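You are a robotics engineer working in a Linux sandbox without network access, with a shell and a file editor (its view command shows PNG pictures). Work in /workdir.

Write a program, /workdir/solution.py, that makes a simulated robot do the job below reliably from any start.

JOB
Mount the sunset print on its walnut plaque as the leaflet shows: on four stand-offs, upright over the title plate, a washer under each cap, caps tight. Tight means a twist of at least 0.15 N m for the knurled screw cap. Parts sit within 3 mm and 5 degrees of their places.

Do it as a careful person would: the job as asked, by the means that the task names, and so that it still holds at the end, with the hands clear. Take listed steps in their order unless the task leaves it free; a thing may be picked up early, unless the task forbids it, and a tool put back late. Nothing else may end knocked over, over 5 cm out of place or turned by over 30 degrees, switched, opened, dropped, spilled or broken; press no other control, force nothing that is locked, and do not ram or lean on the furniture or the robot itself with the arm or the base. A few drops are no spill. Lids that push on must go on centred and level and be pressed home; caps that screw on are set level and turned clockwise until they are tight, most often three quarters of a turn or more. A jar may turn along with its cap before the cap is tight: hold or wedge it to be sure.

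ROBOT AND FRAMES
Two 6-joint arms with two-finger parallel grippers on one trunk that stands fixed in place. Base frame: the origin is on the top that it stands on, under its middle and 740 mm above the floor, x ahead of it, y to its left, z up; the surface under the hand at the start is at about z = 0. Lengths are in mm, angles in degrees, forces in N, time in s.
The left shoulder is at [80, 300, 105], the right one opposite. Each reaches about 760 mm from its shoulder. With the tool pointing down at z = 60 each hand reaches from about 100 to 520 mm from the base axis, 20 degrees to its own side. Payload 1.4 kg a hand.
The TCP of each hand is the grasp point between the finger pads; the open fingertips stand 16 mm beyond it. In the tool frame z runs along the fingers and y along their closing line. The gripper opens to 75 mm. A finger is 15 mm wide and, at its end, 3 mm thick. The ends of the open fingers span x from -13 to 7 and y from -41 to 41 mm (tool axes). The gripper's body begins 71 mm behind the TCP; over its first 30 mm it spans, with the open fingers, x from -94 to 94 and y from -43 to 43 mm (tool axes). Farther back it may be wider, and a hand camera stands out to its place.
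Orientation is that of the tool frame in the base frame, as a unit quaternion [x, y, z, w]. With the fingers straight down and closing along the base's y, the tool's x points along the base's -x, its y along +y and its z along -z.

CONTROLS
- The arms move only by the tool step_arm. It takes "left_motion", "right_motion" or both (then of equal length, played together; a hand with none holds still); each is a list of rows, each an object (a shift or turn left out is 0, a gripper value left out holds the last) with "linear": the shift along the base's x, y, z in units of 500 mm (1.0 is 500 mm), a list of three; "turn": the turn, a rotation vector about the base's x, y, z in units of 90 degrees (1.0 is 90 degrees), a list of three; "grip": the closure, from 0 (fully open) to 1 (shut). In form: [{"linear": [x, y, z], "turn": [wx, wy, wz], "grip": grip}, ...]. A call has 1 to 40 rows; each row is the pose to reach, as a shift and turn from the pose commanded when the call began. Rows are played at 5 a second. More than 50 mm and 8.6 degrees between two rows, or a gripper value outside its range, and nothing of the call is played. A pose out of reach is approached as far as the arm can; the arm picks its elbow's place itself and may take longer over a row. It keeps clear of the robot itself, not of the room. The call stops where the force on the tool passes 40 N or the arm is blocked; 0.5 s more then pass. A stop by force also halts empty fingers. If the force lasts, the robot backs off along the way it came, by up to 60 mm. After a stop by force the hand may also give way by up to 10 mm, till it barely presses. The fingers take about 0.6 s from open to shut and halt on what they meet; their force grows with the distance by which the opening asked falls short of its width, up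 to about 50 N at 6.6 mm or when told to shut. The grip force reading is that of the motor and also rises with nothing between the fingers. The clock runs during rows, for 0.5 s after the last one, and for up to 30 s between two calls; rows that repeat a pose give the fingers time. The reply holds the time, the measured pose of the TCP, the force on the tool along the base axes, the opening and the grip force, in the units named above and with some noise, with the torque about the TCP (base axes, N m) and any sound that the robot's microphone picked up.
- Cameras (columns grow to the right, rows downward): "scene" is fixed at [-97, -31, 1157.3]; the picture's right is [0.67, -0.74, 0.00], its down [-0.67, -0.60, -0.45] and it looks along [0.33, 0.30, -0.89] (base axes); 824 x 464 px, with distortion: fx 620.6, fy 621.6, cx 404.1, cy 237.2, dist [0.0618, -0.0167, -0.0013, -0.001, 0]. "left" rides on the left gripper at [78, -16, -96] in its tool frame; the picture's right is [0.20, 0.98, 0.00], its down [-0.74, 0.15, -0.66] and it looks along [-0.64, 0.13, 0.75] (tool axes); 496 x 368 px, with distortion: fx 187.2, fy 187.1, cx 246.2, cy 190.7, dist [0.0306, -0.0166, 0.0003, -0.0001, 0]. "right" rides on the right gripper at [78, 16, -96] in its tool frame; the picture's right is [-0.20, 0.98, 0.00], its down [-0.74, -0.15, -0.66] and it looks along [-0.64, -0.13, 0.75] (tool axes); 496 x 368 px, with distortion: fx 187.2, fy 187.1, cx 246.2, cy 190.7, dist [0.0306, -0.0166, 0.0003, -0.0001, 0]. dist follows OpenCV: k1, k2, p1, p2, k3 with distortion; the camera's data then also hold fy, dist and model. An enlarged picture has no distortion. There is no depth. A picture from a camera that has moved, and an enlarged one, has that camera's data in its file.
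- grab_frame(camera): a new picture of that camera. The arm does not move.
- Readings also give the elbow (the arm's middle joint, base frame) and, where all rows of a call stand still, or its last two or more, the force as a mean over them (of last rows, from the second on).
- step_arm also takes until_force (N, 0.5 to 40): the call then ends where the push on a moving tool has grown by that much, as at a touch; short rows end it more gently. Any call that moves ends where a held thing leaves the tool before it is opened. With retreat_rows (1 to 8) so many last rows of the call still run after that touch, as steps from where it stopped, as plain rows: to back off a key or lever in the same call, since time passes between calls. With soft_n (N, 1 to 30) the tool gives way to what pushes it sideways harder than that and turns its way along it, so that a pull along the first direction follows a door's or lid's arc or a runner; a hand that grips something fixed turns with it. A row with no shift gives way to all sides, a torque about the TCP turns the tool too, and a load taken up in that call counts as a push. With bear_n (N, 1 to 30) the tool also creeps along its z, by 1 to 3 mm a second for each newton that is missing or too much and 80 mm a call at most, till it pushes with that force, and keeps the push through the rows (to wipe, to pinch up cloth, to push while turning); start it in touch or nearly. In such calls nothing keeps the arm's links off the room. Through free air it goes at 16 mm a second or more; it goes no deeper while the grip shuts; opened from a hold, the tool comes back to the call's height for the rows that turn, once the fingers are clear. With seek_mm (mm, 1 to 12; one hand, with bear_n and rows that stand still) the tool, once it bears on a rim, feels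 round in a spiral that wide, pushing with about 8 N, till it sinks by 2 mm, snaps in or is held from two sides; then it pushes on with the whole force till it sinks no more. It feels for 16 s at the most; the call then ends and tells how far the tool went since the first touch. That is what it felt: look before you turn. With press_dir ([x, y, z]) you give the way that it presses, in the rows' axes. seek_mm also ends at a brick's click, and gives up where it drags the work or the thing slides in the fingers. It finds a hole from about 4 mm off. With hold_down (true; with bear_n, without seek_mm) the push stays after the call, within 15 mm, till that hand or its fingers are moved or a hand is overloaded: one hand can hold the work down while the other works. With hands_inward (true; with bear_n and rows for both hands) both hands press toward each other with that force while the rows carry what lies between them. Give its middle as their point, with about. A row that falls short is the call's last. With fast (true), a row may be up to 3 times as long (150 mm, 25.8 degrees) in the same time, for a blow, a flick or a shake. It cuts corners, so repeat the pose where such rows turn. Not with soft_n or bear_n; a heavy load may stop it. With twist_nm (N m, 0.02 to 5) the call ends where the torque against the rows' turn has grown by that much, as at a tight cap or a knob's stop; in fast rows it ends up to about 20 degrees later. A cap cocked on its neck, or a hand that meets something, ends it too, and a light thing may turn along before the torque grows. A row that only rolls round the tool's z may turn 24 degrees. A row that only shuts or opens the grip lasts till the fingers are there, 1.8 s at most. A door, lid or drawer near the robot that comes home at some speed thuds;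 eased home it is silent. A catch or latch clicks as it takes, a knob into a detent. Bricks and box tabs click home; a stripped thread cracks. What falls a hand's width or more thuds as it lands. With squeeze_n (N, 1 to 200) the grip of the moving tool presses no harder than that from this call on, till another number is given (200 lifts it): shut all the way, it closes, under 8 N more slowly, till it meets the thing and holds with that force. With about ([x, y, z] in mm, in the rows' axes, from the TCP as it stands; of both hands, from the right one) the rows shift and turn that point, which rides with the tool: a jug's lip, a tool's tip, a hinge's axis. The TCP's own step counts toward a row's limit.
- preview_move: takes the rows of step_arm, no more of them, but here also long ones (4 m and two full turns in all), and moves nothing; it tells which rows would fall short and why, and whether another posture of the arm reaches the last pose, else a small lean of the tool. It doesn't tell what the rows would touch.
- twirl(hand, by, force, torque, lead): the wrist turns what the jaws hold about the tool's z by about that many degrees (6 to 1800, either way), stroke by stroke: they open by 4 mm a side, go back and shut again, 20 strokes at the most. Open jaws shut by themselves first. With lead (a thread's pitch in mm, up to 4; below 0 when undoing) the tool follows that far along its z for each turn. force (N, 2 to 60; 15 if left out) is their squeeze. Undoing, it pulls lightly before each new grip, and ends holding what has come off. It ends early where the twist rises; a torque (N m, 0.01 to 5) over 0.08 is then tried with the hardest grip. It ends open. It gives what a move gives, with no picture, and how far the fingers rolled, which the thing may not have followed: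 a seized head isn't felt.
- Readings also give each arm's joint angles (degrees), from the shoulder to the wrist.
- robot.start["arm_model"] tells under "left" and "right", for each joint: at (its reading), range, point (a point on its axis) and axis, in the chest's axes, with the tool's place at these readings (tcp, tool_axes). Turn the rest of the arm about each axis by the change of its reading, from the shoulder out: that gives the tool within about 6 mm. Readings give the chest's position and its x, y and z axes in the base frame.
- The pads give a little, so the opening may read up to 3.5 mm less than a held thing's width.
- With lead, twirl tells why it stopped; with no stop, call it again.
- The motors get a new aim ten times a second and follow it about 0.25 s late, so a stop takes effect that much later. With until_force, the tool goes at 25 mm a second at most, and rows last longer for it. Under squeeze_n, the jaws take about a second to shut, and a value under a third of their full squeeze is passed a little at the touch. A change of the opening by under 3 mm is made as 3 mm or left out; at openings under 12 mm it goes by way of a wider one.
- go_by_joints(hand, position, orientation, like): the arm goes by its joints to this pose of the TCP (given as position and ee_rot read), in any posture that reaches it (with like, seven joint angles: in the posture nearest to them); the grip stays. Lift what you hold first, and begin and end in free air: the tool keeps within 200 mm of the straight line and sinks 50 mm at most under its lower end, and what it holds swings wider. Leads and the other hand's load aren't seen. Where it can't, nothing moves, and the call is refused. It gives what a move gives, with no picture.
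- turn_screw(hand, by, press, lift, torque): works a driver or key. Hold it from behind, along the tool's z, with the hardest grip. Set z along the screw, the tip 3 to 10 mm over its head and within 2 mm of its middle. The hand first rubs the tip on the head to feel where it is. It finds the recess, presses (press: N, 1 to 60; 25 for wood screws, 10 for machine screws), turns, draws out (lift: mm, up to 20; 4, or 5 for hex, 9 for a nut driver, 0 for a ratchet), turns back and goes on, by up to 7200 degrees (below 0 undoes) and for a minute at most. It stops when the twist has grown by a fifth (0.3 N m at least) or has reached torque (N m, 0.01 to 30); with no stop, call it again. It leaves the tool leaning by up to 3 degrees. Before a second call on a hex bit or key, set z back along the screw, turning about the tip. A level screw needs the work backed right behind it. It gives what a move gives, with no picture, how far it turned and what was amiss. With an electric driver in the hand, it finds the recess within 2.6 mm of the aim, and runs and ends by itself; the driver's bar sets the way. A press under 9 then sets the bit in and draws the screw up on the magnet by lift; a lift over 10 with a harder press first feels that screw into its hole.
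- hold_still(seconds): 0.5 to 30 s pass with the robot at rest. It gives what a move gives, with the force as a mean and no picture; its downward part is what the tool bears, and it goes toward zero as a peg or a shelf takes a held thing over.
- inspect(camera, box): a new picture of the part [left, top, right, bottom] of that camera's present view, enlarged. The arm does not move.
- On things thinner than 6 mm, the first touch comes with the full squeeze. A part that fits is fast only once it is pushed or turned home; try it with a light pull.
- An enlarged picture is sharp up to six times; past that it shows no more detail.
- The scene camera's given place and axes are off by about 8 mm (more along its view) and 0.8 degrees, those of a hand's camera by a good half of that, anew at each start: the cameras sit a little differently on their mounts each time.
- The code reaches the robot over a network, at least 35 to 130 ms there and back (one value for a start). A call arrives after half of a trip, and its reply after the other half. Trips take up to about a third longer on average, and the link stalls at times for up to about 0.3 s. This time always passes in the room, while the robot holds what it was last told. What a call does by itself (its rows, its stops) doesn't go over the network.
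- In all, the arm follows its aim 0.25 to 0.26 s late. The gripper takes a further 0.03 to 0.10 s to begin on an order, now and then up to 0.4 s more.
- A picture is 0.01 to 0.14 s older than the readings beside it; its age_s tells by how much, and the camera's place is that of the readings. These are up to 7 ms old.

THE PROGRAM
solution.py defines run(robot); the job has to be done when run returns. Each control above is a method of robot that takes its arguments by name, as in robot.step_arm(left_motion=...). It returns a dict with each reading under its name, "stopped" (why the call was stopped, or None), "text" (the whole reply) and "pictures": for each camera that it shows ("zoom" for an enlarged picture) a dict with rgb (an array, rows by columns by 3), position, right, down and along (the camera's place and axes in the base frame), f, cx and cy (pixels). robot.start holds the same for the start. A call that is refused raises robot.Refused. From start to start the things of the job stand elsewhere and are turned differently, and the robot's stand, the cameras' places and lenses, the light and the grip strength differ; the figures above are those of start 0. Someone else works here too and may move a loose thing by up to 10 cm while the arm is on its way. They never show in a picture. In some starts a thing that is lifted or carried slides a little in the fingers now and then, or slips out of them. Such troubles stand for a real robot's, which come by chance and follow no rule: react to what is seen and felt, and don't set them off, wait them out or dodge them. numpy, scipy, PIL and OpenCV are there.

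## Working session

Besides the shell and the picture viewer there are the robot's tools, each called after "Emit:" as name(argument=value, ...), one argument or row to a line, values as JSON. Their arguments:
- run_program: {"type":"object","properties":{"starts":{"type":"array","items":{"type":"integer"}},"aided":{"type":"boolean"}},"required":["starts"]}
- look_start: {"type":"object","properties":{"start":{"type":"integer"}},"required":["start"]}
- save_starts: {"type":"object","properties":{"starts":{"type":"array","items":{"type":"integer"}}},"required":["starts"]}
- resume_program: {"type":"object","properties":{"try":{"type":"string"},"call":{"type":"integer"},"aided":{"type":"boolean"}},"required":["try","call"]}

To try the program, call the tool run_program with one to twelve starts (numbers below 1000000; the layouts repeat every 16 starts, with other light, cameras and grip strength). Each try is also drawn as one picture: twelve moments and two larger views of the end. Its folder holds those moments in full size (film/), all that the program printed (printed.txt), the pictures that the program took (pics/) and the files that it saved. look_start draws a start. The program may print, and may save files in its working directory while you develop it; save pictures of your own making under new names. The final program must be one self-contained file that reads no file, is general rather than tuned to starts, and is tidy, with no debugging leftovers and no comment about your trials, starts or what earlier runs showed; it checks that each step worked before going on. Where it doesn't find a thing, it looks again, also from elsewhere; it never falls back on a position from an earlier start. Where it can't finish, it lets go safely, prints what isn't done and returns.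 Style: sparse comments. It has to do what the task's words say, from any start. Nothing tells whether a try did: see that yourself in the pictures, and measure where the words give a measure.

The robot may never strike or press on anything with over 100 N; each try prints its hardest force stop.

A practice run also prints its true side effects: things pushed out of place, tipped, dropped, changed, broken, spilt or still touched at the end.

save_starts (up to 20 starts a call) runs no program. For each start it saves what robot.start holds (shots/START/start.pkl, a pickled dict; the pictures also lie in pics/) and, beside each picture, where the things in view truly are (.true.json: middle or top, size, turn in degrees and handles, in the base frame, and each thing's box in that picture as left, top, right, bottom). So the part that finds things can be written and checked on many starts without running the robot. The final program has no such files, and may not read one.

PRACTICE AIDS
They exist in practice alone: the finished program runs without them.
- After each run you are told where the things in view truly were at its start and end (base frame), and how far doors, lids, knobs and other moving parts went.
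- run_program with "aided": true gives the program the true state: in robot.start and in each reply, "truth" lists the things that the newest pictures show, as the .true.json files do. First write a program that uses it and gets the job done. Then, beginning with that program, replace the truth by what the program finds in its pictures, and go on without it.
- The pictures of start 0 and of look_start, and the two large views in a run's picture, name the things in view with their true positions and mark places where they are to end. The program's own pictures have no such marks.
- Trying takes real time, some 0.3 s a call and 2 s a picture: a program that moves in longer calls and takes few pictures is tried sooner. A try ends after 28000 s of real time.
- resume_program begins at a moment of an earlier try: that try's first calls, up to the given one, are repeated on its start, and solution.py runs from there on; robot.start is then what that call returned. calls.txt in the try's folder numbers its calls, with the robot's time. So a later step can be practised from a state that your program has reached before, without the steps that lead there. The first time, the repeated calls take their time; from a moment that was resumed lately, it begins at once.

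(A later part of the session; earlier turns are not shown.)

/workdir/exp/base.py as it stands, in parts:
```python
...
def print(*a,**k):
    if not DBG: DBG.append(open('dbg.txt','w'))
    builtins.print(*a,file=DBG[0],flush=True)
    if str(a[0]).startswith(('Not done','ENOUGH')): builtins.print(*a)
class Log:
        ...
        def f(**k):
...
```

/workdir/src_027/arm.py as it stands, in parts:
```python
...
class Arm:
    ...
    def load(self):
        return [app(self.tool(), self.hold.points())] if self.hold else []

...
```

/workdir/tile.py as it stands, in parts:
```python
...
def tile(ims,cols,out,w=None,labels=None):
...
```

```bash
cd /workdir; python3 - <<'E'
import pickle
L=pickle.load(open('/workdir/runs/027_start92/log.pkl','rb'))
n=0
for i in range(540,720):
    e=L[i]
    if e['out'] and e['out'].get('truth'):
        n+=1
        if n<3:
            print(i,e['name']);
            for t in e['out']['truth']: print('   ',{k:v for k,v in t.items() if k!='box'})
print(n)
E
python3 show.py 027_start92 sight,check | tr -d '\n' | cut -c1-3000
```

```text
[(0, 38), (1, 42), (2, 45), (3, 49), (4, 59), (5, 65), (6, 68), (7, 72), (8, 90), (9, 96), (10, 99), (11, 103), (12, 116), (13, 120), (14, 123), (15, 127), (16, 179), (17, 184), (18, 187), (19, 190), (20, 203), (21, 207), (22, 210), (23, 213), (24, 223), (25, 227), (26, 230), (27, 233), (28, 243), (29, 248), (30, 251), (31, 254), (32, 259), (33, 262), (34, 265), (35, 268), (36, 271), (37, 274), (38, 289), (39, 294), (40, 297), (41, 301), (42, 304), (43, 307), (44, 312), (45, 317), (46, 320), (47, 325), (48, 329), (49, 350), (50, 379), (51, 395), (52, 401), (53, 404), (54, 407), (55, 414), (56, 419), (57, 440), (58, 468), (59, 482), (60, 486), (61, 491), (62, 494), (63, 499), (64, 503), (65, 524), (66,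 552), (67, 566), (68, 572), (69, 576), (70, 579), (71, 584), (72, 589), (73, 595), (74, 598), (75, 601), (76, 605), (77, 615), (78, 623), (79, 626), (80, 631), (81, 635), (82, 658), (83, 682), (84, 704), (85, 716)]Traceback (most recent call last):
  File "<stdin>", line 5, in <module>
IndexError: list index out of range
```

```bash
cd /workdir; python3 - <<'E'
import pickle
L=pickle.load(open('/workdir/runs/027_start92/log.pkl','rb'))
idx=[i for i,e in enumerate(L) if e['out'] and e['out'].get('truth')]
print(len(L),idx)
for i in idx[-3:]:
    print(i,L[i]['name']);
    for t in L[i]['out']['truth']: print('   ',{k:v for k,v in t.items() if k!='box'})
E
python3 show.py 027_start92 sight,check 67:79 4 >/dev/null
```

```text
719 [0, 1, 2, 3, 4, 5, 6, 7, 8, 9, 10, 11, 12, 13, 14, 15, 16, 17, 18, 19, 20, 21, 22, 23, 24, 25, 26, 27, 28, 29, 30, 31, 32, 33, 34, 35, 36, 37, 38, 39, 40, 41, 42, 43, 44, 45, 46, 47, 48, 49, 50, 51, 52, 53, 54, 55, 56, 57, 58, 59, 60, 61, 62, 63, 64, 65, 66, 67, 68, 69, 70, 71, 72, 73, 74, 75, 76, 77, 78, 79, 80, 81, 82, 83, 84, 85, 86, 87, 88, 89, 90, 91, 92, 93, 94, 95, 96, 97, 98, 99, 100, 101, 102, 103, 104, 105, 106, 107, 108, 109, 110, 111, 112, 113, 114, 115, 116, 117, 118, 119, 120, 121, 122, 123, 124, 125, 126, 127, 128, 129, 130, 131, 132, 133, 134, 135, 136, 137, 138, 139, 140, 141, 142, 143, 144, 145, 146, 147, 148, 149, 150, 151, 152, 153, 154, 155, 156, 157, 158, 159, 160, 161, 162, 163, 164, 165, 166, 167, 168, 169, 170, 171, 172, 173, 174, 175, 176, 177, 178, 179, 180, 181, 182, 183, 184, 185, 186, 187, 188, 189, 190, 191, 192, 193, 194, 195, 196, 197, 198, 199, 200, 201, 202, 203, 204, 205, 206, 207, 208, 209, 210, 211, 212, 213, 214, 215, 216, 217, 218, 219, 220, 221, 222, 223, 224, 225, 226, 227, 228, 229, 230, 231, 232, 233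, 234, 235, 236, 237, 238, 239, 240, 241, 242, 243, 244, 245, 246, 247, 248, 249, 250, 251, 252, 253, 254, 255, 256, 257, 258, 259, 260, 261, 262, 263, 264, 265, 266, 267, 268, 269, 270, 271, 272, 273, 274, 275, 276, 277, 278, 279, 280, 281, 282, 283, 284, 285, 286, 287, 288, 289, 290, 291, 292, 293, 294, 295, 296, 297, 298, 299, 300, 301, 302, 303, 304, 305, 306, 307, 308, 309, 310, 311, 312, 313, 314, 315, 316, 317, 318, 319, 320, 321, 322, 323, 324, 325, 326, 327, 328, 329, 330, 331, 332, 333, 334, 335, 336, 337, 338, 339, 340, 341, 342, 343, 344, 345, 346, 347, 348, 349, 350, 351, 352, 353, 354, 355, 356, 357, 358, 359, 360, 361, 362, 363, 364, 365, 366, 367, 368, 369, 370, 371, 372, 373, 374, 375, 376, 377, 378, 379, 380, 381, 382, 383, 384, 385, 386, 387, 388, 389, 390, 391, 392, 393, 394, 395, 396, 397, 398, 399, 400, 401, 402, 403, 404, 405, 406, 407, 408, 409, 410, 411, 412, 413, 414, 415, 416, 417, 418, 419, 420, 421, 422, 423, 424, 425, 426, 427, 428, 429, 430, 431]
429 step_arm
    {'name': 'walnut plaque', 'centre': [276.0, 416.0, 25.0], 'size': [244.0, 183.0, 51.0], 'yaw': -90.0, 'tilt': 0, 'foot_top_z': [0.0, 51.0]}
    {'name': 'sunset metal print', 'centre': [284.0, 415.0, 40.0], 'size': [203.0, 127.0, 1.0], 'yaw': -90.0, 'tilt': 0, 'foot_top_z': [39.0, 40.0]}
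    {'name': 'stand-off barrel', 'centre': [236.0, 501.0, 30.0], 'size': [21.0, 21.0, 19.0], 'yaw': 128.0, 'tilt': 0, 'foot_top_z': [20.0, 39.0]}
    {'name': 'nylon washer', 'centre': [236.0, 330.0, 42.0], 'size': [21.0, 21.0, 3.0], 'yaw': -140.0, 'tilt': 0, 'foot_top_z': [40.0, 43.0]}
    {'name': 'stand-off barrel', 'centre': [333.0, 330.0, 30.0], 'size': [21.0, 21.0, 19.0], 'yaw': 132.0, 'tilt': 0, 'foot_top_z': [20.0, 39.0]}
    {'name': 'nylon washer', 'centre': [236.0, 502.0, 42.0], 'size': [21.0, 21.0, 3.0], 'yaw': 85.0, 'tilt': 0, 'foot_top_z': [40.0, 43.0]}
    {'name': 'stand-off barrel', 'centre': [332.0, 502.0, 30.0], 'size': [21.0, 21.0, 19.0], 'yaw': 1.0, 'tilt': 0, 'foot_top_z': [20.0, 39.0]}
    {'name': 'nylon washer', 'centre': [332.0, 330.0, 42.0], 'size': [21.0, 21.0, 3.0], 'yaw': -45.0, 'tilt': 0, 'foot_top_z': [40.0, 43.0]}
    {'name': 'stand-off barrel', 'centre': [237.0, 330.0, 29.0], 'size': [21.0, 21.0, 19.0], 'yaw': -79.0, 'tilt': 0, 'foot_top_z': [20.0, 39.0]}
    {'name': 'nylon washer', 'centre': [333.0, 501.0, 42.0], 'size': [21.0, 21.0, 3.0], 'yaw': 95.0, 'tilt': 0, 'foot_top_z': [40.0, 43.0]}
    {'name': 'knurled screw cap', 'centre': [236.0, 502.0, 52.0], 'size': [22.0, 22.0, 12.0], 'yaw': 6.0, 'tilt': 0, 'foot_top_z': [46.0, 58.0]}
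    {'name': 'knurled screw cap', 'centre': [332.0, 114.0, 14.0], 'size': [22.0, 22.0, 12.0], 'yaw': -85.0, 'tilt': 0, 'foot_top_z': [8.0, 20.0]}
    {'name': 'knurled screw cap', 'centre': [236.0, 330.0, 49.0], 'size': [22.0, 22.0, 12.0], 'yaw': -134.0, 'tilt': 0, 'foot_top_z': [43.0, 55.0]}
    {'name': 'knurled screw cap', 'centre': [370.0, 23.0, 14.0], 'size': [22.0, 22.0, 12.0], 'yaw': -108.0, 'tilt': 0, 'foot_top_z': [8.0, 20.0]}
    {'name': 'print rest', 'centre': [226.0, 706.0, 20.0], 'size': [120.0, 80.0, 40.0], 'yaw': -63.0, 'tilt': 0, 'foot_top_z': [0.0, 40.0]}
    {'name': 'register board', 'centre': [298.0, -480.0, 15.0], 'size': [236.0, 144.0, 30.0], 'yaw': -90.0, 'tilt': 0, 'foot_top_z': [0.0, 30.0]}
430 step_arm
    {'name': 'walnut plaque', 'centre': [276.0, 415.0, 25.0], 'size': [244.0, 183.0, 51.0], 'yaw': -90.0, 'tilt': 0, 'foot_top_z': [0.0, 51.0]}
    {'name': 'sunset metal print', 'centre': [284.0, 415.0, 40.0], 'size': [203.0, 127.0, 1.0], 'yaw': -90.0, 'tilt': 0, 'foot_top_z': [39.0, 40.0]}
    {'name': 'stand-off barrel', 'centre': [236.0, 501.0, 30.0], 'size': [21.0, 21.0, 19.0], 'yaw': 128.0, 'tilt': 0, 'foot_top_z': [20.0, 39.0]}
    {'name': 'nylon washer', 'centre': [236.0, 330.0, 42.0], 'size': [21.0, 21.0, 3.0], 'yaw': -140.0, 'tilt': 0, 'foot_top_z': [40.0, 43.0]}
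    {'name': 'stand-off barrel', 'centre': [333.0, 330.0, 30.0], 'size': [21.0, 21.0, 19.0], 'yaw': 132.0, 'tilt': 0, 'foot_top_z': [20.0, 39.0]}
    {'name': 'nylon washer', 'centre': [236.0, 501.0, 42.0], 'size': [21.0, 21.0, 3.0], 'yaw': 85.0, 'tilt': 0, 'foot_top_z': [40.0, 43.0]}
    {'name': 'stand-off barrel', 'centre': [332.0, 502.0, 30.0], 'size': [21.0, 21.0, 19.0], 'yaw': 1.0, 'tilt': 0, 'foot_top_z': [20.0, 39.0]}
    {'name': 'nylon washer', 'centre': [332.0, 330.0, 42.0], 'size': [21.0, 21.0, 3.0], 'yaw': -45.0, 'tilt': 0, 'foot_top_z': [40.0, 43.0]}
    {'name': 'stand-off barrel', 'centre': [237.0, 330.0, 29.0], 'size': [21.0, 21.0, 19.0], 'yaw': -79.0, 'tilt': 0, 'foot_top_z': [20.0, 39.0]}
    {'name': 'nylon washer', 'centre': [333.0, 501.0, 42.0], 'size': [21.0, 21.0, 3.0], 'yaw': 95.0, 'tilt': 0, 'foot_top_z': [40.0, 43.0]}
    {'name': 'knurled screw cap', 'centre': [236.0, 501.0, 52.0], 'size': [22.0, 22.0, 12.0], 'yaw': 6.0, 'tilt': 0, 'foot_top_z': [46.0, 58.0]}
    {'name': 'knurled screw cap', 'centre': [332.0, 114.0, 14.0], 'size': [22.0, 22.0, 12.0], 'yaw': -85.0, 'tilt': 0, 'foot_top_z': [8.0, 20.0]}
    {'name': 'knurled screw cap', 'centre': [236.0, 329.0, 49.0], 'size': [22.0, 22.0, 12.0], 'yaw': -134.0, 'tilt': 0, 'foot_top_z': [43.0, 55.0]}
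    {'name': 'knurled screw cap', 'centre': [370.0, 23.0, 14.0], 'size': [22.0, 22.0, 12.0], 'yaw': -108.0, 'tilt': 0, 'foot_top_z': [8.0, 20.0]}
    {'name': 'print rest', 'centre': [226.0, 706.0, 20.0], 'size': [120.0, 80.0, 40.0], 'yaw': -63.0, 'tilt': 0, 'foot_top_z': [0.0, 40.0]}
    {'name': 'register board', 'centre': [298.0, -480.0, 15.0], 'size': [236.0, 144.0, 30.0], 'yaw': -90.0, 'tilt': 0, 'foot_top_z': [0.0, 30.0]}
431 step_arm
    {'name': 'walnut plaque', 'centre': [276.0, 415.0, 25.0], 'size': [244.0, 183.0, 51.0], 'yaw': -90.0, 'tilt': 0, 'foot_top_z': [0.0, 51.0]}
    {'name': 'sunset metal print', 'centre': [284.0, 415.0, 40.0], 'size': [203.0, 127.0, 1.0], 'yaw': -90.0, 'tilt': 0, 'foot_top_z': [39.0, 40.0]}
    {'name': 'stand-off barrel', 'centre': [236.0, 501.0, 30.0], 'size': [21.0, 21.0, 19.0], 'yaw': 128.0, 'tilt': 0, 'foot_top_z': [20.0, 39.0]}
    {'name': 'nylon washer', 'centre': [236.0, 330.0, 42.0], 'size': [21.0, 21.0, 3.0], 'yaw': -140.0, 'tilt': 0, 'foot_top_z': [40.0, 43.0]}
    {'name': 'stand-off barrel', 'centre': [333.0, 330.0, 30.0], 'size': [21.0, 21.0, 19.0], 'yaw': 132.0, 'tilt': 0, 'foot_top_z': [20.0, 39.0]}
    {'name': 'nylon washer', 'centre': [236.0, 501.0, 42.0], 'size': [21.0, 21.0, 3.0], 'yaw': 85.0, 'tilt': 0, 'foot_top_z': [40.0, 43.0]}
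    {'name': 'stand-off barrel', 'centre': [332.0, 502.0, 30.0], 'size': [21.0, 21.0, 19.0], 'yaw': 1.0, 'tilt': 0, 'foot_top_z': [20.0, 39.0]}
    {'name': 'nylon washer', 'centre': [332.0, 330.0, 42.0], 'size': [21.0, 21.0, 3.0], 'yaw': -45.0, 'tilt': 0, 'foot_top_z': [40.0, 43.0]}
    {'name': 'stand-off barrel', 'centre': [237.0, 330.0, 29.0], 'size': [21.0, 21.0, 19.0], 'yaw': -79.0, 'tilt': 0, 'foot_top_z': [20.0, 39.0]}
    {'name': 'nylon washer', 'centre': [333.0, 501.0, 42.0], 'size': [21.0, 21.0, 3.0], 'yaw': 95.0, 'tilt': 0, 'foot_top_z': [40.0, 43.0]}
    {'name': 'knurled screw cap', 'centre': [236.0, 502.0, 51.0], 'size': [22.0, 22.0, 12.0], 'yaw': 167.0, 'tilt': 0, 'foot_top_z': [45.0, 57.0]}
    {'name': 'knurled screw cap', 'centre': [332.0, 114.0, 14.0], 'size': [22.0, 22.0, 12.0], 'yaw': -85.0, 'tilt': 0, 'foot_top_z': [8.0, 20.0]}
    {'name': 'knurled screw cap', 'centre': [236.0, 330.0, 49.0], 'size': [22.0, 22.0, 12.0], 'yaw': -134.0, 'tilt': 0, 'foot_top_z': [43.0, 55.0]}
    {'name': 'knurled screw cap', 'centre': [370.0, 23.0, 14.0], 'size': [22.0, 22.0, 12.0], 'yaw': -108.0, 'tilt': 0, 'foot_top_z': [8.0, 20.0]}
    {'name': 'print rest', 'centre': [226.0, 706.0, 20.0], 'size': [120.0, 80.0, 40.0], 'yaw': -63.0, 'tilt': 0, 'foot_top_z': [0.0, 40.0]}
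    {'name': 'register board', 'centre': [298.0, -480.0, 15.0], 'size': [236.0, 144.0, 30.0], 'yaw': -90.0, 'tilt': 0, 'foot_top_z': [0.0, 30.0]}
```

View /workdir/v/a.png

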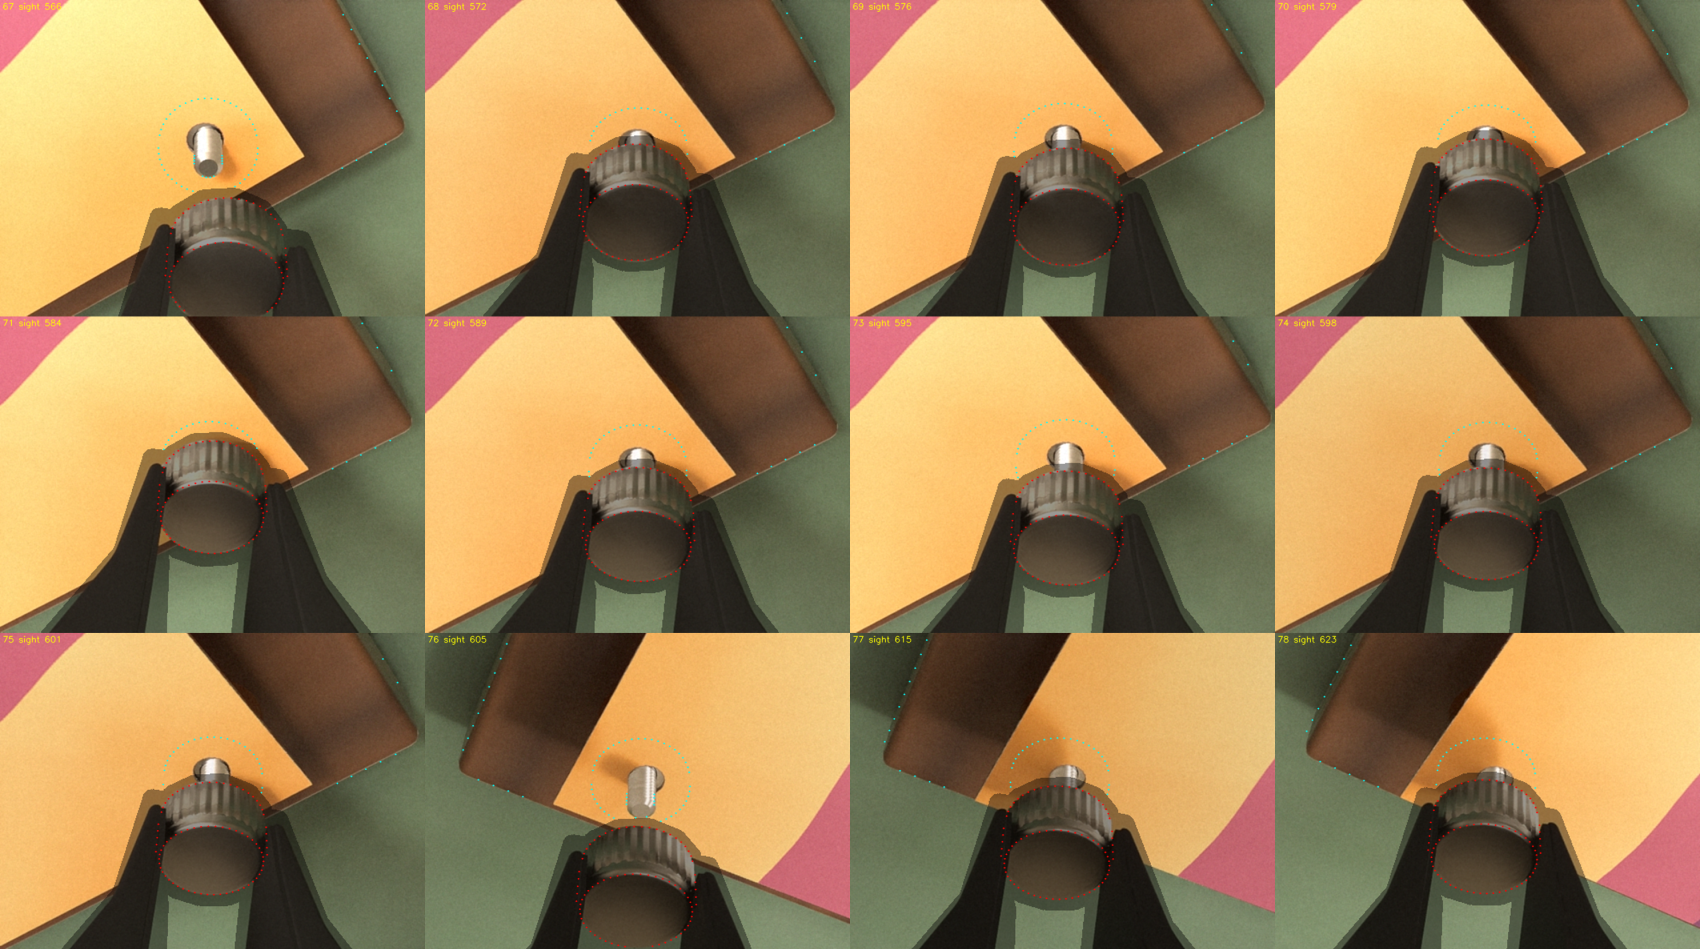

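```bash
cd /workdir; ls runs/027_start92 | head -100 | tr '\n' ' '; ls runs/027_start92/film; ls runs/027_start92/pics | wc -l; ls runs/027_start92/pics | tail -70 | tr '\n' ' '; sed -n '425,436p;465,484p' runs/027_start92/calls.txt | cut -c1-160; cat runs/027_start92/printed.txt | tail -5
```

```text
calls.txt ck_0_Survey.pkl ck_102_Hardware.pkl ck_103_Hardware.pkl ck_113_Hardware.pkl ck_11_Survey.pkl ck_126_Hardware.pkl ck_127_Mounting.pkl ck_137_Mounting.pkl ck_150_Mounting.pkl ck_169_Hardware.pkl ck_169_Mounting.pkl ck_176_Hardware.pkl ck_189_Hardware.pkl ck_190_Hardware.pkl ck_200_Hardware.pkl ck_212_Hardware.pkl ck_213_Hardware.pkl ck_220_Hardware.pkl ck_22_Survey.pkl ck_232_Hardware.pkl ck_233_Hardware.pkl ck_23_Hardware.pkl ck_240_Hardware.pkl ck_264_Hardware.pkl ck_265_Hardware.pkl ck_268_Hardware.pkl ck_271_Hardware.pkl ck_274_Caps.pkl ck_284_Caps.pkl ck_322_Caps.pkl ck_35_Hardware.pkl ck_380_Caps.pkl ck_392_Caps.pkl ck_409_Caps.pkl ck_469_Caps.pkl ck_472_Caps.pkl ck_479_Caps.pkl ck_48_Hardware.pkl ck_496_Caps.pkl ck_49_Hardware.pkl ck_553_Caps.pkl ck_563_Caps.pkl ck_56_Hardware.pkl ck_602_Caps.pkl ck_628_Caps.pkl ck_71_Hardware.pkl ck_72_Hardware.pkl ck_87_Hardware.pkl ck_img0.png ck_img1.png ck_img10.png ck_img11.png ck_img12.png ck_img13.png ck_img14.png ck_img15.png ck_img16.png ck_img17.png ck_img18.png ck_img19.png ck_img2.png ck_img20.png ck_img21.png ck_img22.png ck_img23.png ck_img24.png ck_img25.png ck_img26.png ck_img27.png ck_img28.png ck_img29.png ck_img3.png ck_img30.png ck_img31.png ck_img32.png ck_img33.png ck_img34.png ck_img35.png ck_img36.png ck_img37.png ck_img38.png ck_img39.png ck_img4.png ck_img40.png ck_img41.png ck_img42.png ck_img43.png ck_img44.png ck_img45.png ck_img46.png ck_img5.png ck_img6.png ck_img7.png ck_img8.png ck_img9.png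 dbg.txt film film.png keep.pkl 00_0s.png
01_47s.png
02_93s.png
03_142s.png
04_212s.png
05_298s.png
06_459s.png
07_638s.png
08_791s.png
09_926s.png
10_1140s.png
11_1322s.png
454
631_left.json 631_left.png 632_zoom.json 632_zoom.png 634_left.json 634_left.png 636_left.json 636_left.png 637_zoom.json 637_zoom.png 642_left.json 642_left.png 643_zoom.json 643_zoom.png 648_left.json 648_left.png 649_zoom.json 649_zoom.png 651_left.json 651_left.png 652_zoom.json 652_zoom.png 654_left.json 654_left.png 655_zoom.json 655_zoom.png 658_left.json 658_left.png 659_zoom.json 659_zoom.png 668_left.json 668_left.png 669_zoom.json 669_zoom.png 676_left.json 676_left.png 677_zoom.json 677_zoom.png 679_left.json 679_left.png 680_zoom.json 680_zoom.png 684_left.json 684_left.png 685_zoom.json 685_zoom.png 689_left.json 689_left.png 690_zoom.json 690_zoom.png 711_left.json 711_left.png 713_left.json 713_left.png 714_zoom.json 714_zoom.png 736_left.json 736_left.png 738_left.json 738_left.png 739_zoom.json 739_zoom.png 761_left.json 761_left.png 762_zoom.json 762_zoom.png 773_left.json 773_left.png 774_zoom.json 774_zoom.png 425 705.6 s step_arm
426 709.8 s step_arm
427 711.3 s step_arm
428 715.5 s step_arm
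429 716.6 s step_arm
430 719.0 s step_arm
431 723.7 s step_arm
432 725.1 s step_arm
433 729.3 s step_arm
434 730.4 s step_arm
435 732.8 s step_arm
436 737.5 s step_arm
465 812.8 s go_by_joints
466 815.2 s step_arm
467 815.3 s grab_frame
468 815.4 s inspect
469 817.2 s step_arm
470 822.5 s step_arm
471 822.6 s grab_frame
472 822.8 s inspect
473 827.0 s step_arm
474 827.1 s grab_frame
475 827.3 s inspect
476 829.3 s step_arm
477 830.8 s step_arm
478 833.2 s step_arm
479 835.1 s step_arm
480 838.2 s step_arm
481 838.3 s grab_frame
482 838.4 s inspect
483 840.3 s step_arm
484 842.1 s step_arm
```

```bash
cd /workdir; cat tile.py; python3 - <<'E'
import sys;sys.path.insert(0,'/workdir')
import cv2,glob
from tile import tile
d='/workdir/runs/027_start92/'
fs=sorted(glob.glob(d+'film/*.png'))[7:11]
tile([cv2.imread(f) for f in fs],2,'/workdir/v/a.png',1700,[f[-12:] for f in fs])
fs=[f for f in sorted(glob.glob(d+'pics/*_left.png')) if 440<int(f.split('/')[-1][:3])<615]
print([f.split('/')[-1] for f in fs])
tile([cv2.imread(f) for f in fs][:20],5,'/workdir/v/b.png',2000,[f[-12:] for f in fs])
E
```

```text
import sys,cv2,numpy as np
def tile(ims,cols,out,w=None,labels=None):
    h0=max(i.shape[0] for i in ims);w0=max(i.shape[1] for i in ims)
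    rows=(len(ims)+cols-1)//cols
    S=np.zeros((rows*h0,cols*w0,3),np.uint8)
    for k,i in enumerate(ims):
        y,x=k//cols*h0,k%cols*w0
        S[y:y+i.shape[0],x:x+i.shape[1]]=i
        if labels: cv2.putText(S,str(labels[k]),(x+4,y+16),0,.5,(0,255,255),1,cv2.LINE_AA)
    if w and S.shape[1]>w: S=cv2.resize(S,None,fx=w/S.shape[1],fy=w/S.shape[1],interpolation=cv2.INTER_AREA)
    cv2.imwrite(out,S)
if __name__=='__main__':
    f=sys.argv[2:]
    tile([cv2.imread(x) for x in f],int(sys.argv[1]),'/workdir/v/a.png',1700,[x.split('/')[-1][:-4] for x in f])
['445_left.png', '448_left.png', '452_left.png', '457_left.png', '459_left.png', '464_left.png', '486_left.png', '516_left.png', '520_left.png', '523_left.png', '531_left.png', '535_left.png', '540_left.png', '543_left.png', '548_left.png', '552_left.png', '574_left.png', '604_left.png', '608_left.png', '611_left.png']
```

View /workdir/v/a.png

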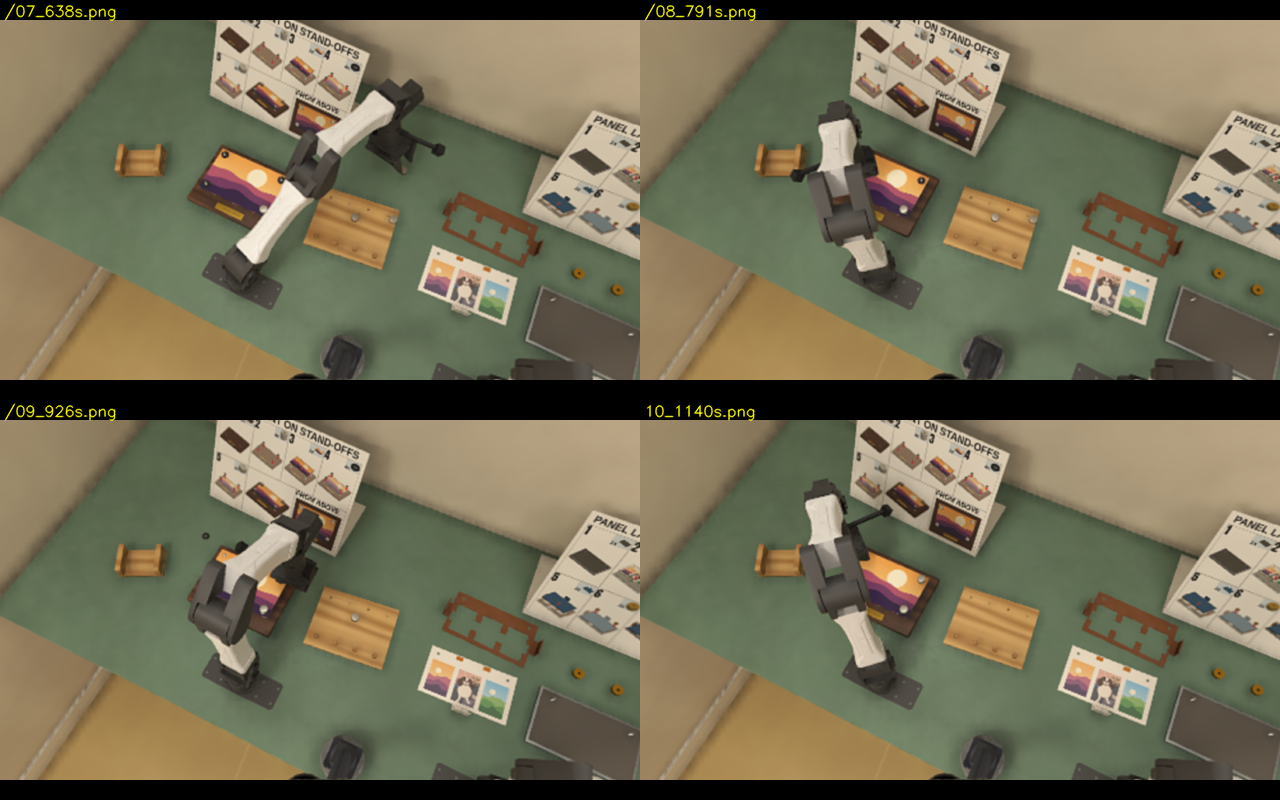

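View /workdir/v/b.png

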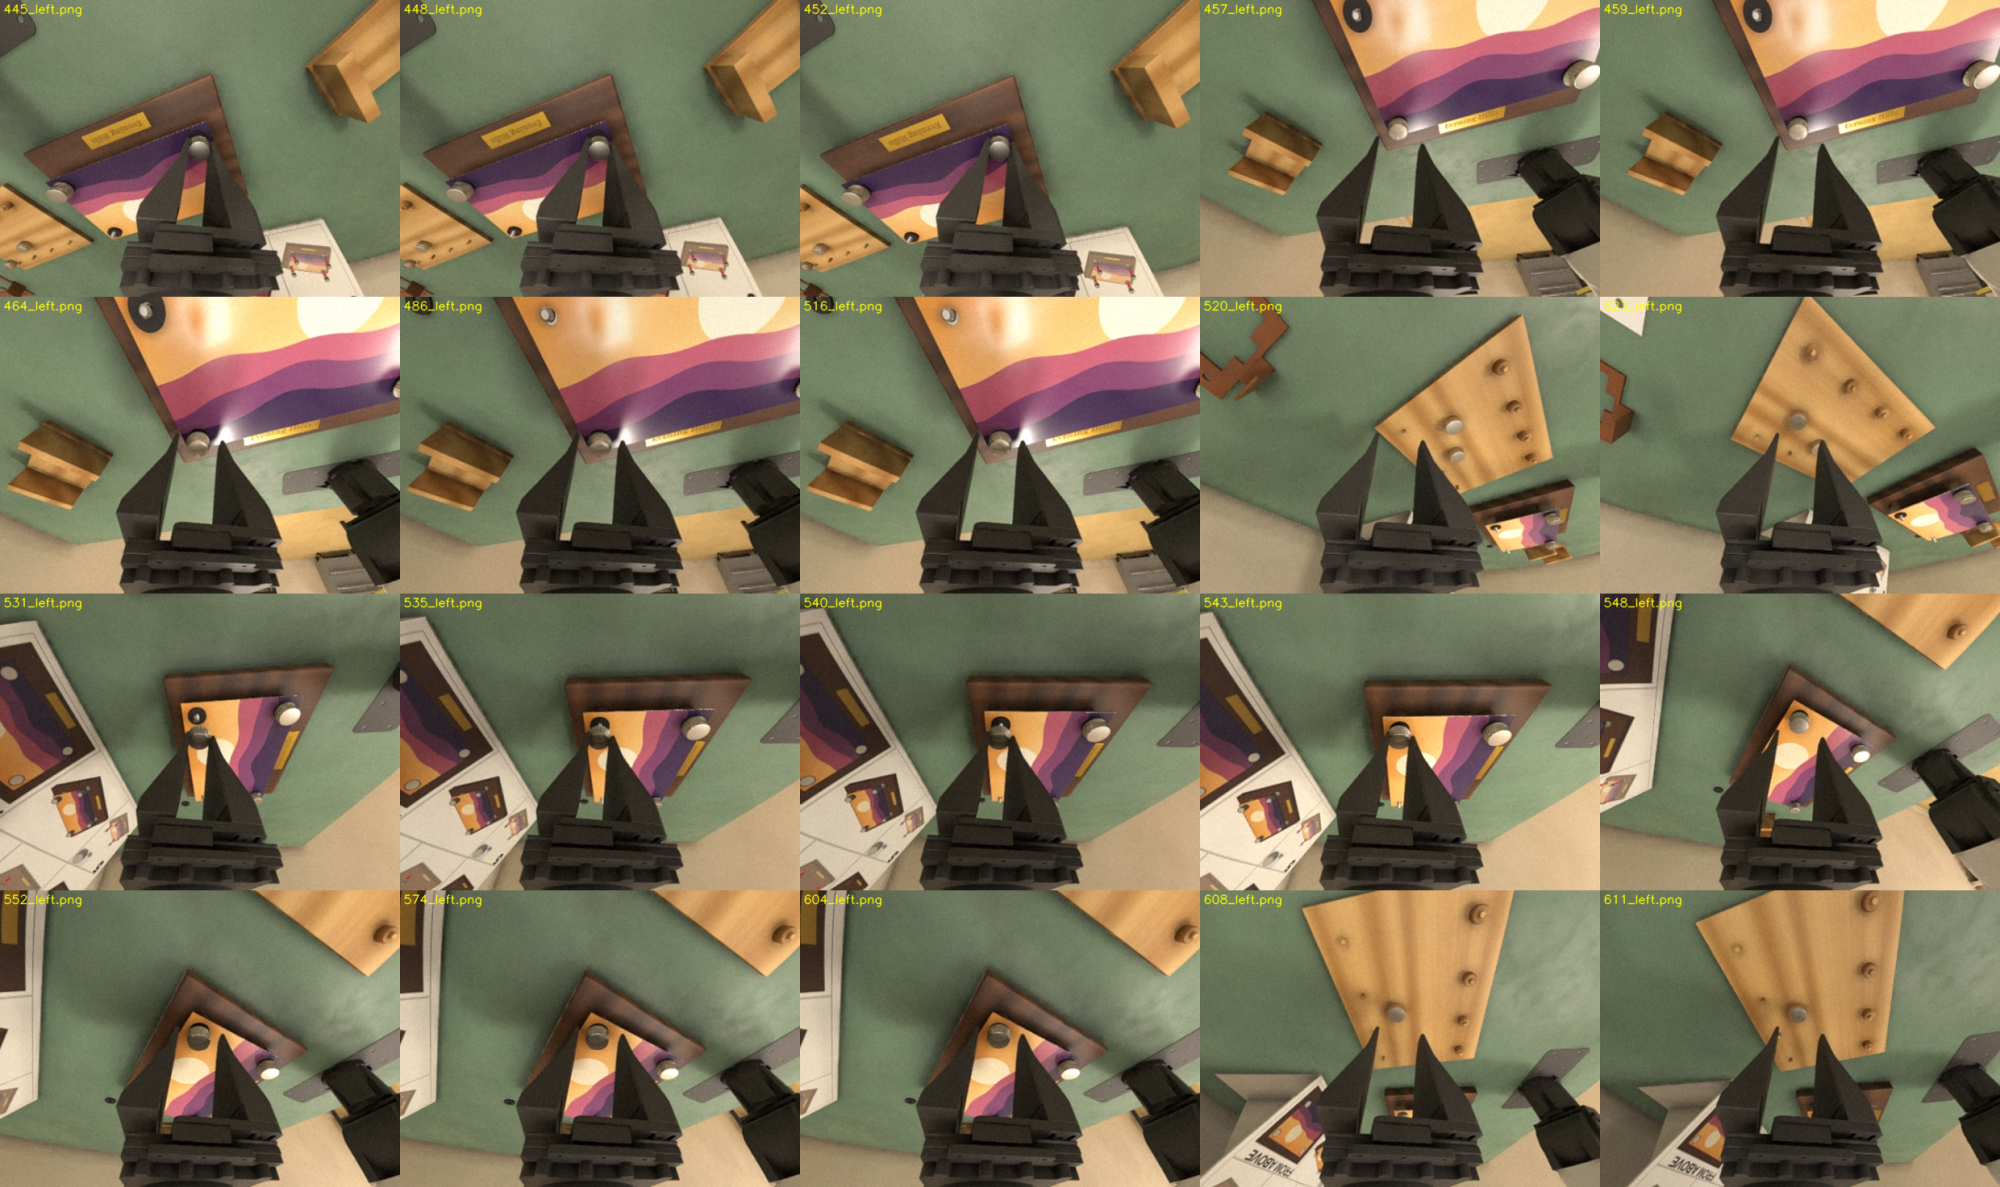

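```bash
cd /workdir; cat > t21.py <<'E'
import pickle,sys,glob,numpy as np
np.set_printoptions(precision=0,suppress=True,linewidth=170)
for d in sorted(sum((glob.glob(f'runs/{r}_start*') for r in sys.argv[1:]),[])):
    try: L=pickle.load(open(d+'/log.pkl','rb'))
    except Exception as e: continue
    idx=[i for i,e in enumerate(L) if e['out'] and e['out'].get('truth')]
    if not idx: continue
    print(d,len(L),'truth till',idx[-1])
    prev=None;tcp={}
    for i in idx:
        o=L[i]['out']
        old=dict(tcp)
        for s in('left','right'):
            if s+'_position' in o: tcp[s]=np.array(o[s+'_position'])
        now=o['truth']
        if prev is not None and L[i]['name'] not in('grab_frame','inspect'):
            for name in {t['name'] for t in now}:
                A=[np.array(t['centre']) for t in prev if t['name']==name];B=[np.array(t['centre']) for t in now if t['name']==name]
                gone=[a for a in A if min(np.linalg.norm(a-b) for b in B)>8];new=[b for b in B if not A or min(np.linalg.norm(a-b) for a in A)>8]
                lim=170 if 'print' in name else 50
                gone=[a for a in gone if min(np.linalg.norm(a-p) for p in old.values())>lim];new=[a for a in new if min(np.linalg.norm(a-p) for p in tcp.values())>lim]
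                if gone and new: print('   ',i,L[i]['name'],L[i]['tag'],o.get('clock'),name,gone,'->',new,'tcp',[round(min(np.linalg.norm(g-p) for p in old.values())) for g in gone],[round(min(np.linalg.norm(g-p) for p in tcp.values())) for g in gone])
        prev=now
E
python3 t21.py 024 025 026 027
```

```text
runs/024_start33 320 truth till 319
runs/024_start34 916 truth till 915
runs/024_start35 894 truth till 893
    31 step_arm Survey 50.4 small photo panel [array([ 233., -522.,   18.])] -> [array([ 233., -610.,   18.])] tcp [172] [141]
runs/024_start37 751 truth till 750
    90 step_arm Hardware 127.0 stand-off barrel [array([338., 230.,  18.])] -> [array([308., 145.,  18.])] tcp [183] [59]
runs/024_start39 908 truth till 907
runs/024_start40 337 truth till 336
    117 step_arm Hardware 163.5 stand-off barrel [array([495., 168.,  10.])] -> [array([452., 139.,  10.])] tcp [447] [61]
    335 step_arm Mounting 534.0 leaflet [array([601., 415., 133.])] -> [array([ 637., -480.,  133.])] tcp [330] [536]
runs/024_start41 314 truth till 313
    58 step_arm Hardware 89.0 stand-off barrel [array([202., 209.,  10.])] -> [array([190., 152.,  10.])] tcp [132] [61]
runs/024_start42 911 truth till 910
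runs/024_start43 337 truth till 336
    298 step_arm Mounting 518.8 walnut plaque [array([285., 410.,  25.])] -> [array([286., 418.,  25.])] tcp [124] [98]
    298 step_arm Mounting 518.8 stand-off barrel [array([226., 325.,  30.]), array([231., 497.,  30.]), array([327., 494.,  30.]), array([323., 323.,  30.])] -> [array([227., 334.,  30.]), array([232., 507.,  30.]), array([328., 503.,  30.]), array([323., 332.,  30.])] tcp [67, 213, 211, 62] [54, 186, 186, 57]
runs/024_start44 306 truth till 305
runs/024_start45 999 truth till 998
runs/024_start46 237 truth till 236
runs/025_start33 167 truth till 166
runs/025_start40 168 truth till 167
runs/025_start41 157 truth till 156
runs/025_start43 166 truth till 165
runs/025_start44 163 truth till 162
runs/025_start45 878 truth till 877
    47 step_arm Hardware 83.8 knurled screw cap [array([ 460., -135.,    6.])] -> [array([ 470., -195.,    6.])] tcp [587] [89]
runs/025_start46 170 truth till 169
runs/025_start47 750 truth till 749
    159 step_arm Mounting 240.7 walnut plaque [array([293., 110.,  25.])] -> [array([296., 118.,  25.])] tcp [153] [165]
    159 step_arm Mounting 240.7 stand-off barrel [array([333., 205.,  30.]), array([239., 189.,  30.]), array([269.,  19.,  30.])] -> [array([336., 214.,  30.]), array([242., 197.,  30.]), array([272.,  27.,  30.])] tcp [89, 80, 239] [95, 92, 252]
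    180 step_arm Mounting 278.5 walnut plaque [array([299., 126.,  25.])] -> [array([303., 136.,  25.])] tcp [144] [166]
    180 step_arm Mounting 278.5 stand-off barrel [array([339., 221.,  30.]), array([244., 204.,  30.]), array([275.,  34.,  30.])] -> [array([342., 232.,  30.]), array([247., 213.,  30.]), array([279.,  44.,  30.])] tcp [96, 63, 228] [108, 86, 251]
    327 step_arm Hardware 490.3 nylon washer [array([343., 238.,  42.])] -> [array([426., 234.,   2.])] tcp [188] [187]
    639 step_arm Hardware 1069.1 leaflet [array([ 637., -780.,  133.])] -> [array([611.,  54., 133.])] tcp [364] [600]
runs/025_start48 167 truth till 166
runs/025_start52 1037 truth till 1036
runs/025_start54 190 truth till 189
runs/025_start58 216 truth till 215
runs/026_start64 674 truth till 673
runs/026_start65 681 truth till 680
runs/026_start67 929 truth till 928
    40 step_arm Survey 56.2 small photo panel [array([ 233., -522.,   18.])] -> [array([ 233., -610.,   18.])] tcp [173] [144]
runs/026_start68 1597 truth till 1596
    481 step_arm Hardware 626.6 hardware board [array([ 323., -290.,   10.])] -> [array([ 318., -301.,   10.])] tcp [100] [97]
    481 step_arm Hardware 626.6 knurled screw cap [array([ 340., -403.,   10.])] -> [array([ 340., -433.,    6.])] tcp [90] [91]
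    481 step_arm Hardware 626.6 nylon washer [array([ 265., -264.,   19.]), array([ 265., -316.,   19.])] -> [array([ 260., -275.,   19.])] tcp [103, 52] [99, 49]
runs/026_start69 792 truth till 791
runs/026_start70 493 truth till 492
    315 step_arm Hardware 457.3 small photo panel [array([ 233., -522.,   18.])] -> [array([ 233., -610.,   18.])] tcp [243] [172]
runs/026_start72 724 truth till 723
runs/026_start73 683 truth till 682
    304 step_arm Hardware 456.5 hardware board [array([321., 114.,  10.])] -> [array([315., 106.,  10.])] tcp [113] [112]
runs/026_start74 675 truth till 674
    199 step_arm Mounting 353.6 leaflet [array([630., 422., 133.])] -> [array([ 637., -480.,  133.])] tcp [352] [562]
runs/026_start75 940 truth till 939
runs/026_start78 613 truth till 612
runs/026_start79 791 truth till 790
    438 step_arm Caps 711.0 knurled screw cap [array([ 474., -234.,    6.])] -> [array([ 558., -220.,    6.])] tcp [351] [64]
runs/027_start80 960 truth till 959
runs/027_start81 685 truth till 684
runs/027_start82 839 truth till 838
runs/027_start83 702 truth till 701
    20 step_arm Survey 42.2 small photo panel [array([ 233., -522.,   18.])] -> [array([ 233., -610.,   18.])] tcp [171] [144]
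runs/027_start84 719 truth till 718
runs/027_start85 721 truth till 720
runs/027_start86 746 truth till 745
    20 step_arm Survey 42.5 small photo panel [array([ 233., -522.,   18.])] -> [array([ 233., -610.,   18.])] tcp [169] [147]
runs/027_start87 824 truth till 823
    100 step_arm Hardware 151.8 stand-off barrel [array([ 314., -146.,   18.])] -> [array([ 267., -114.,   18.])] tcp [96] [61]
runs/027_start91 728 truth till 727
runs/027_start92 719 truth till 431
runs/027_start93 1185 truth till 1184
runs/027_start94 855 truth till 854
    21 step_arm Survey 39.0 small photo panel [array([ 233., -522.,   18.])] -> [array([ 233., -610.,   18.])] tcp [179] [146]
```

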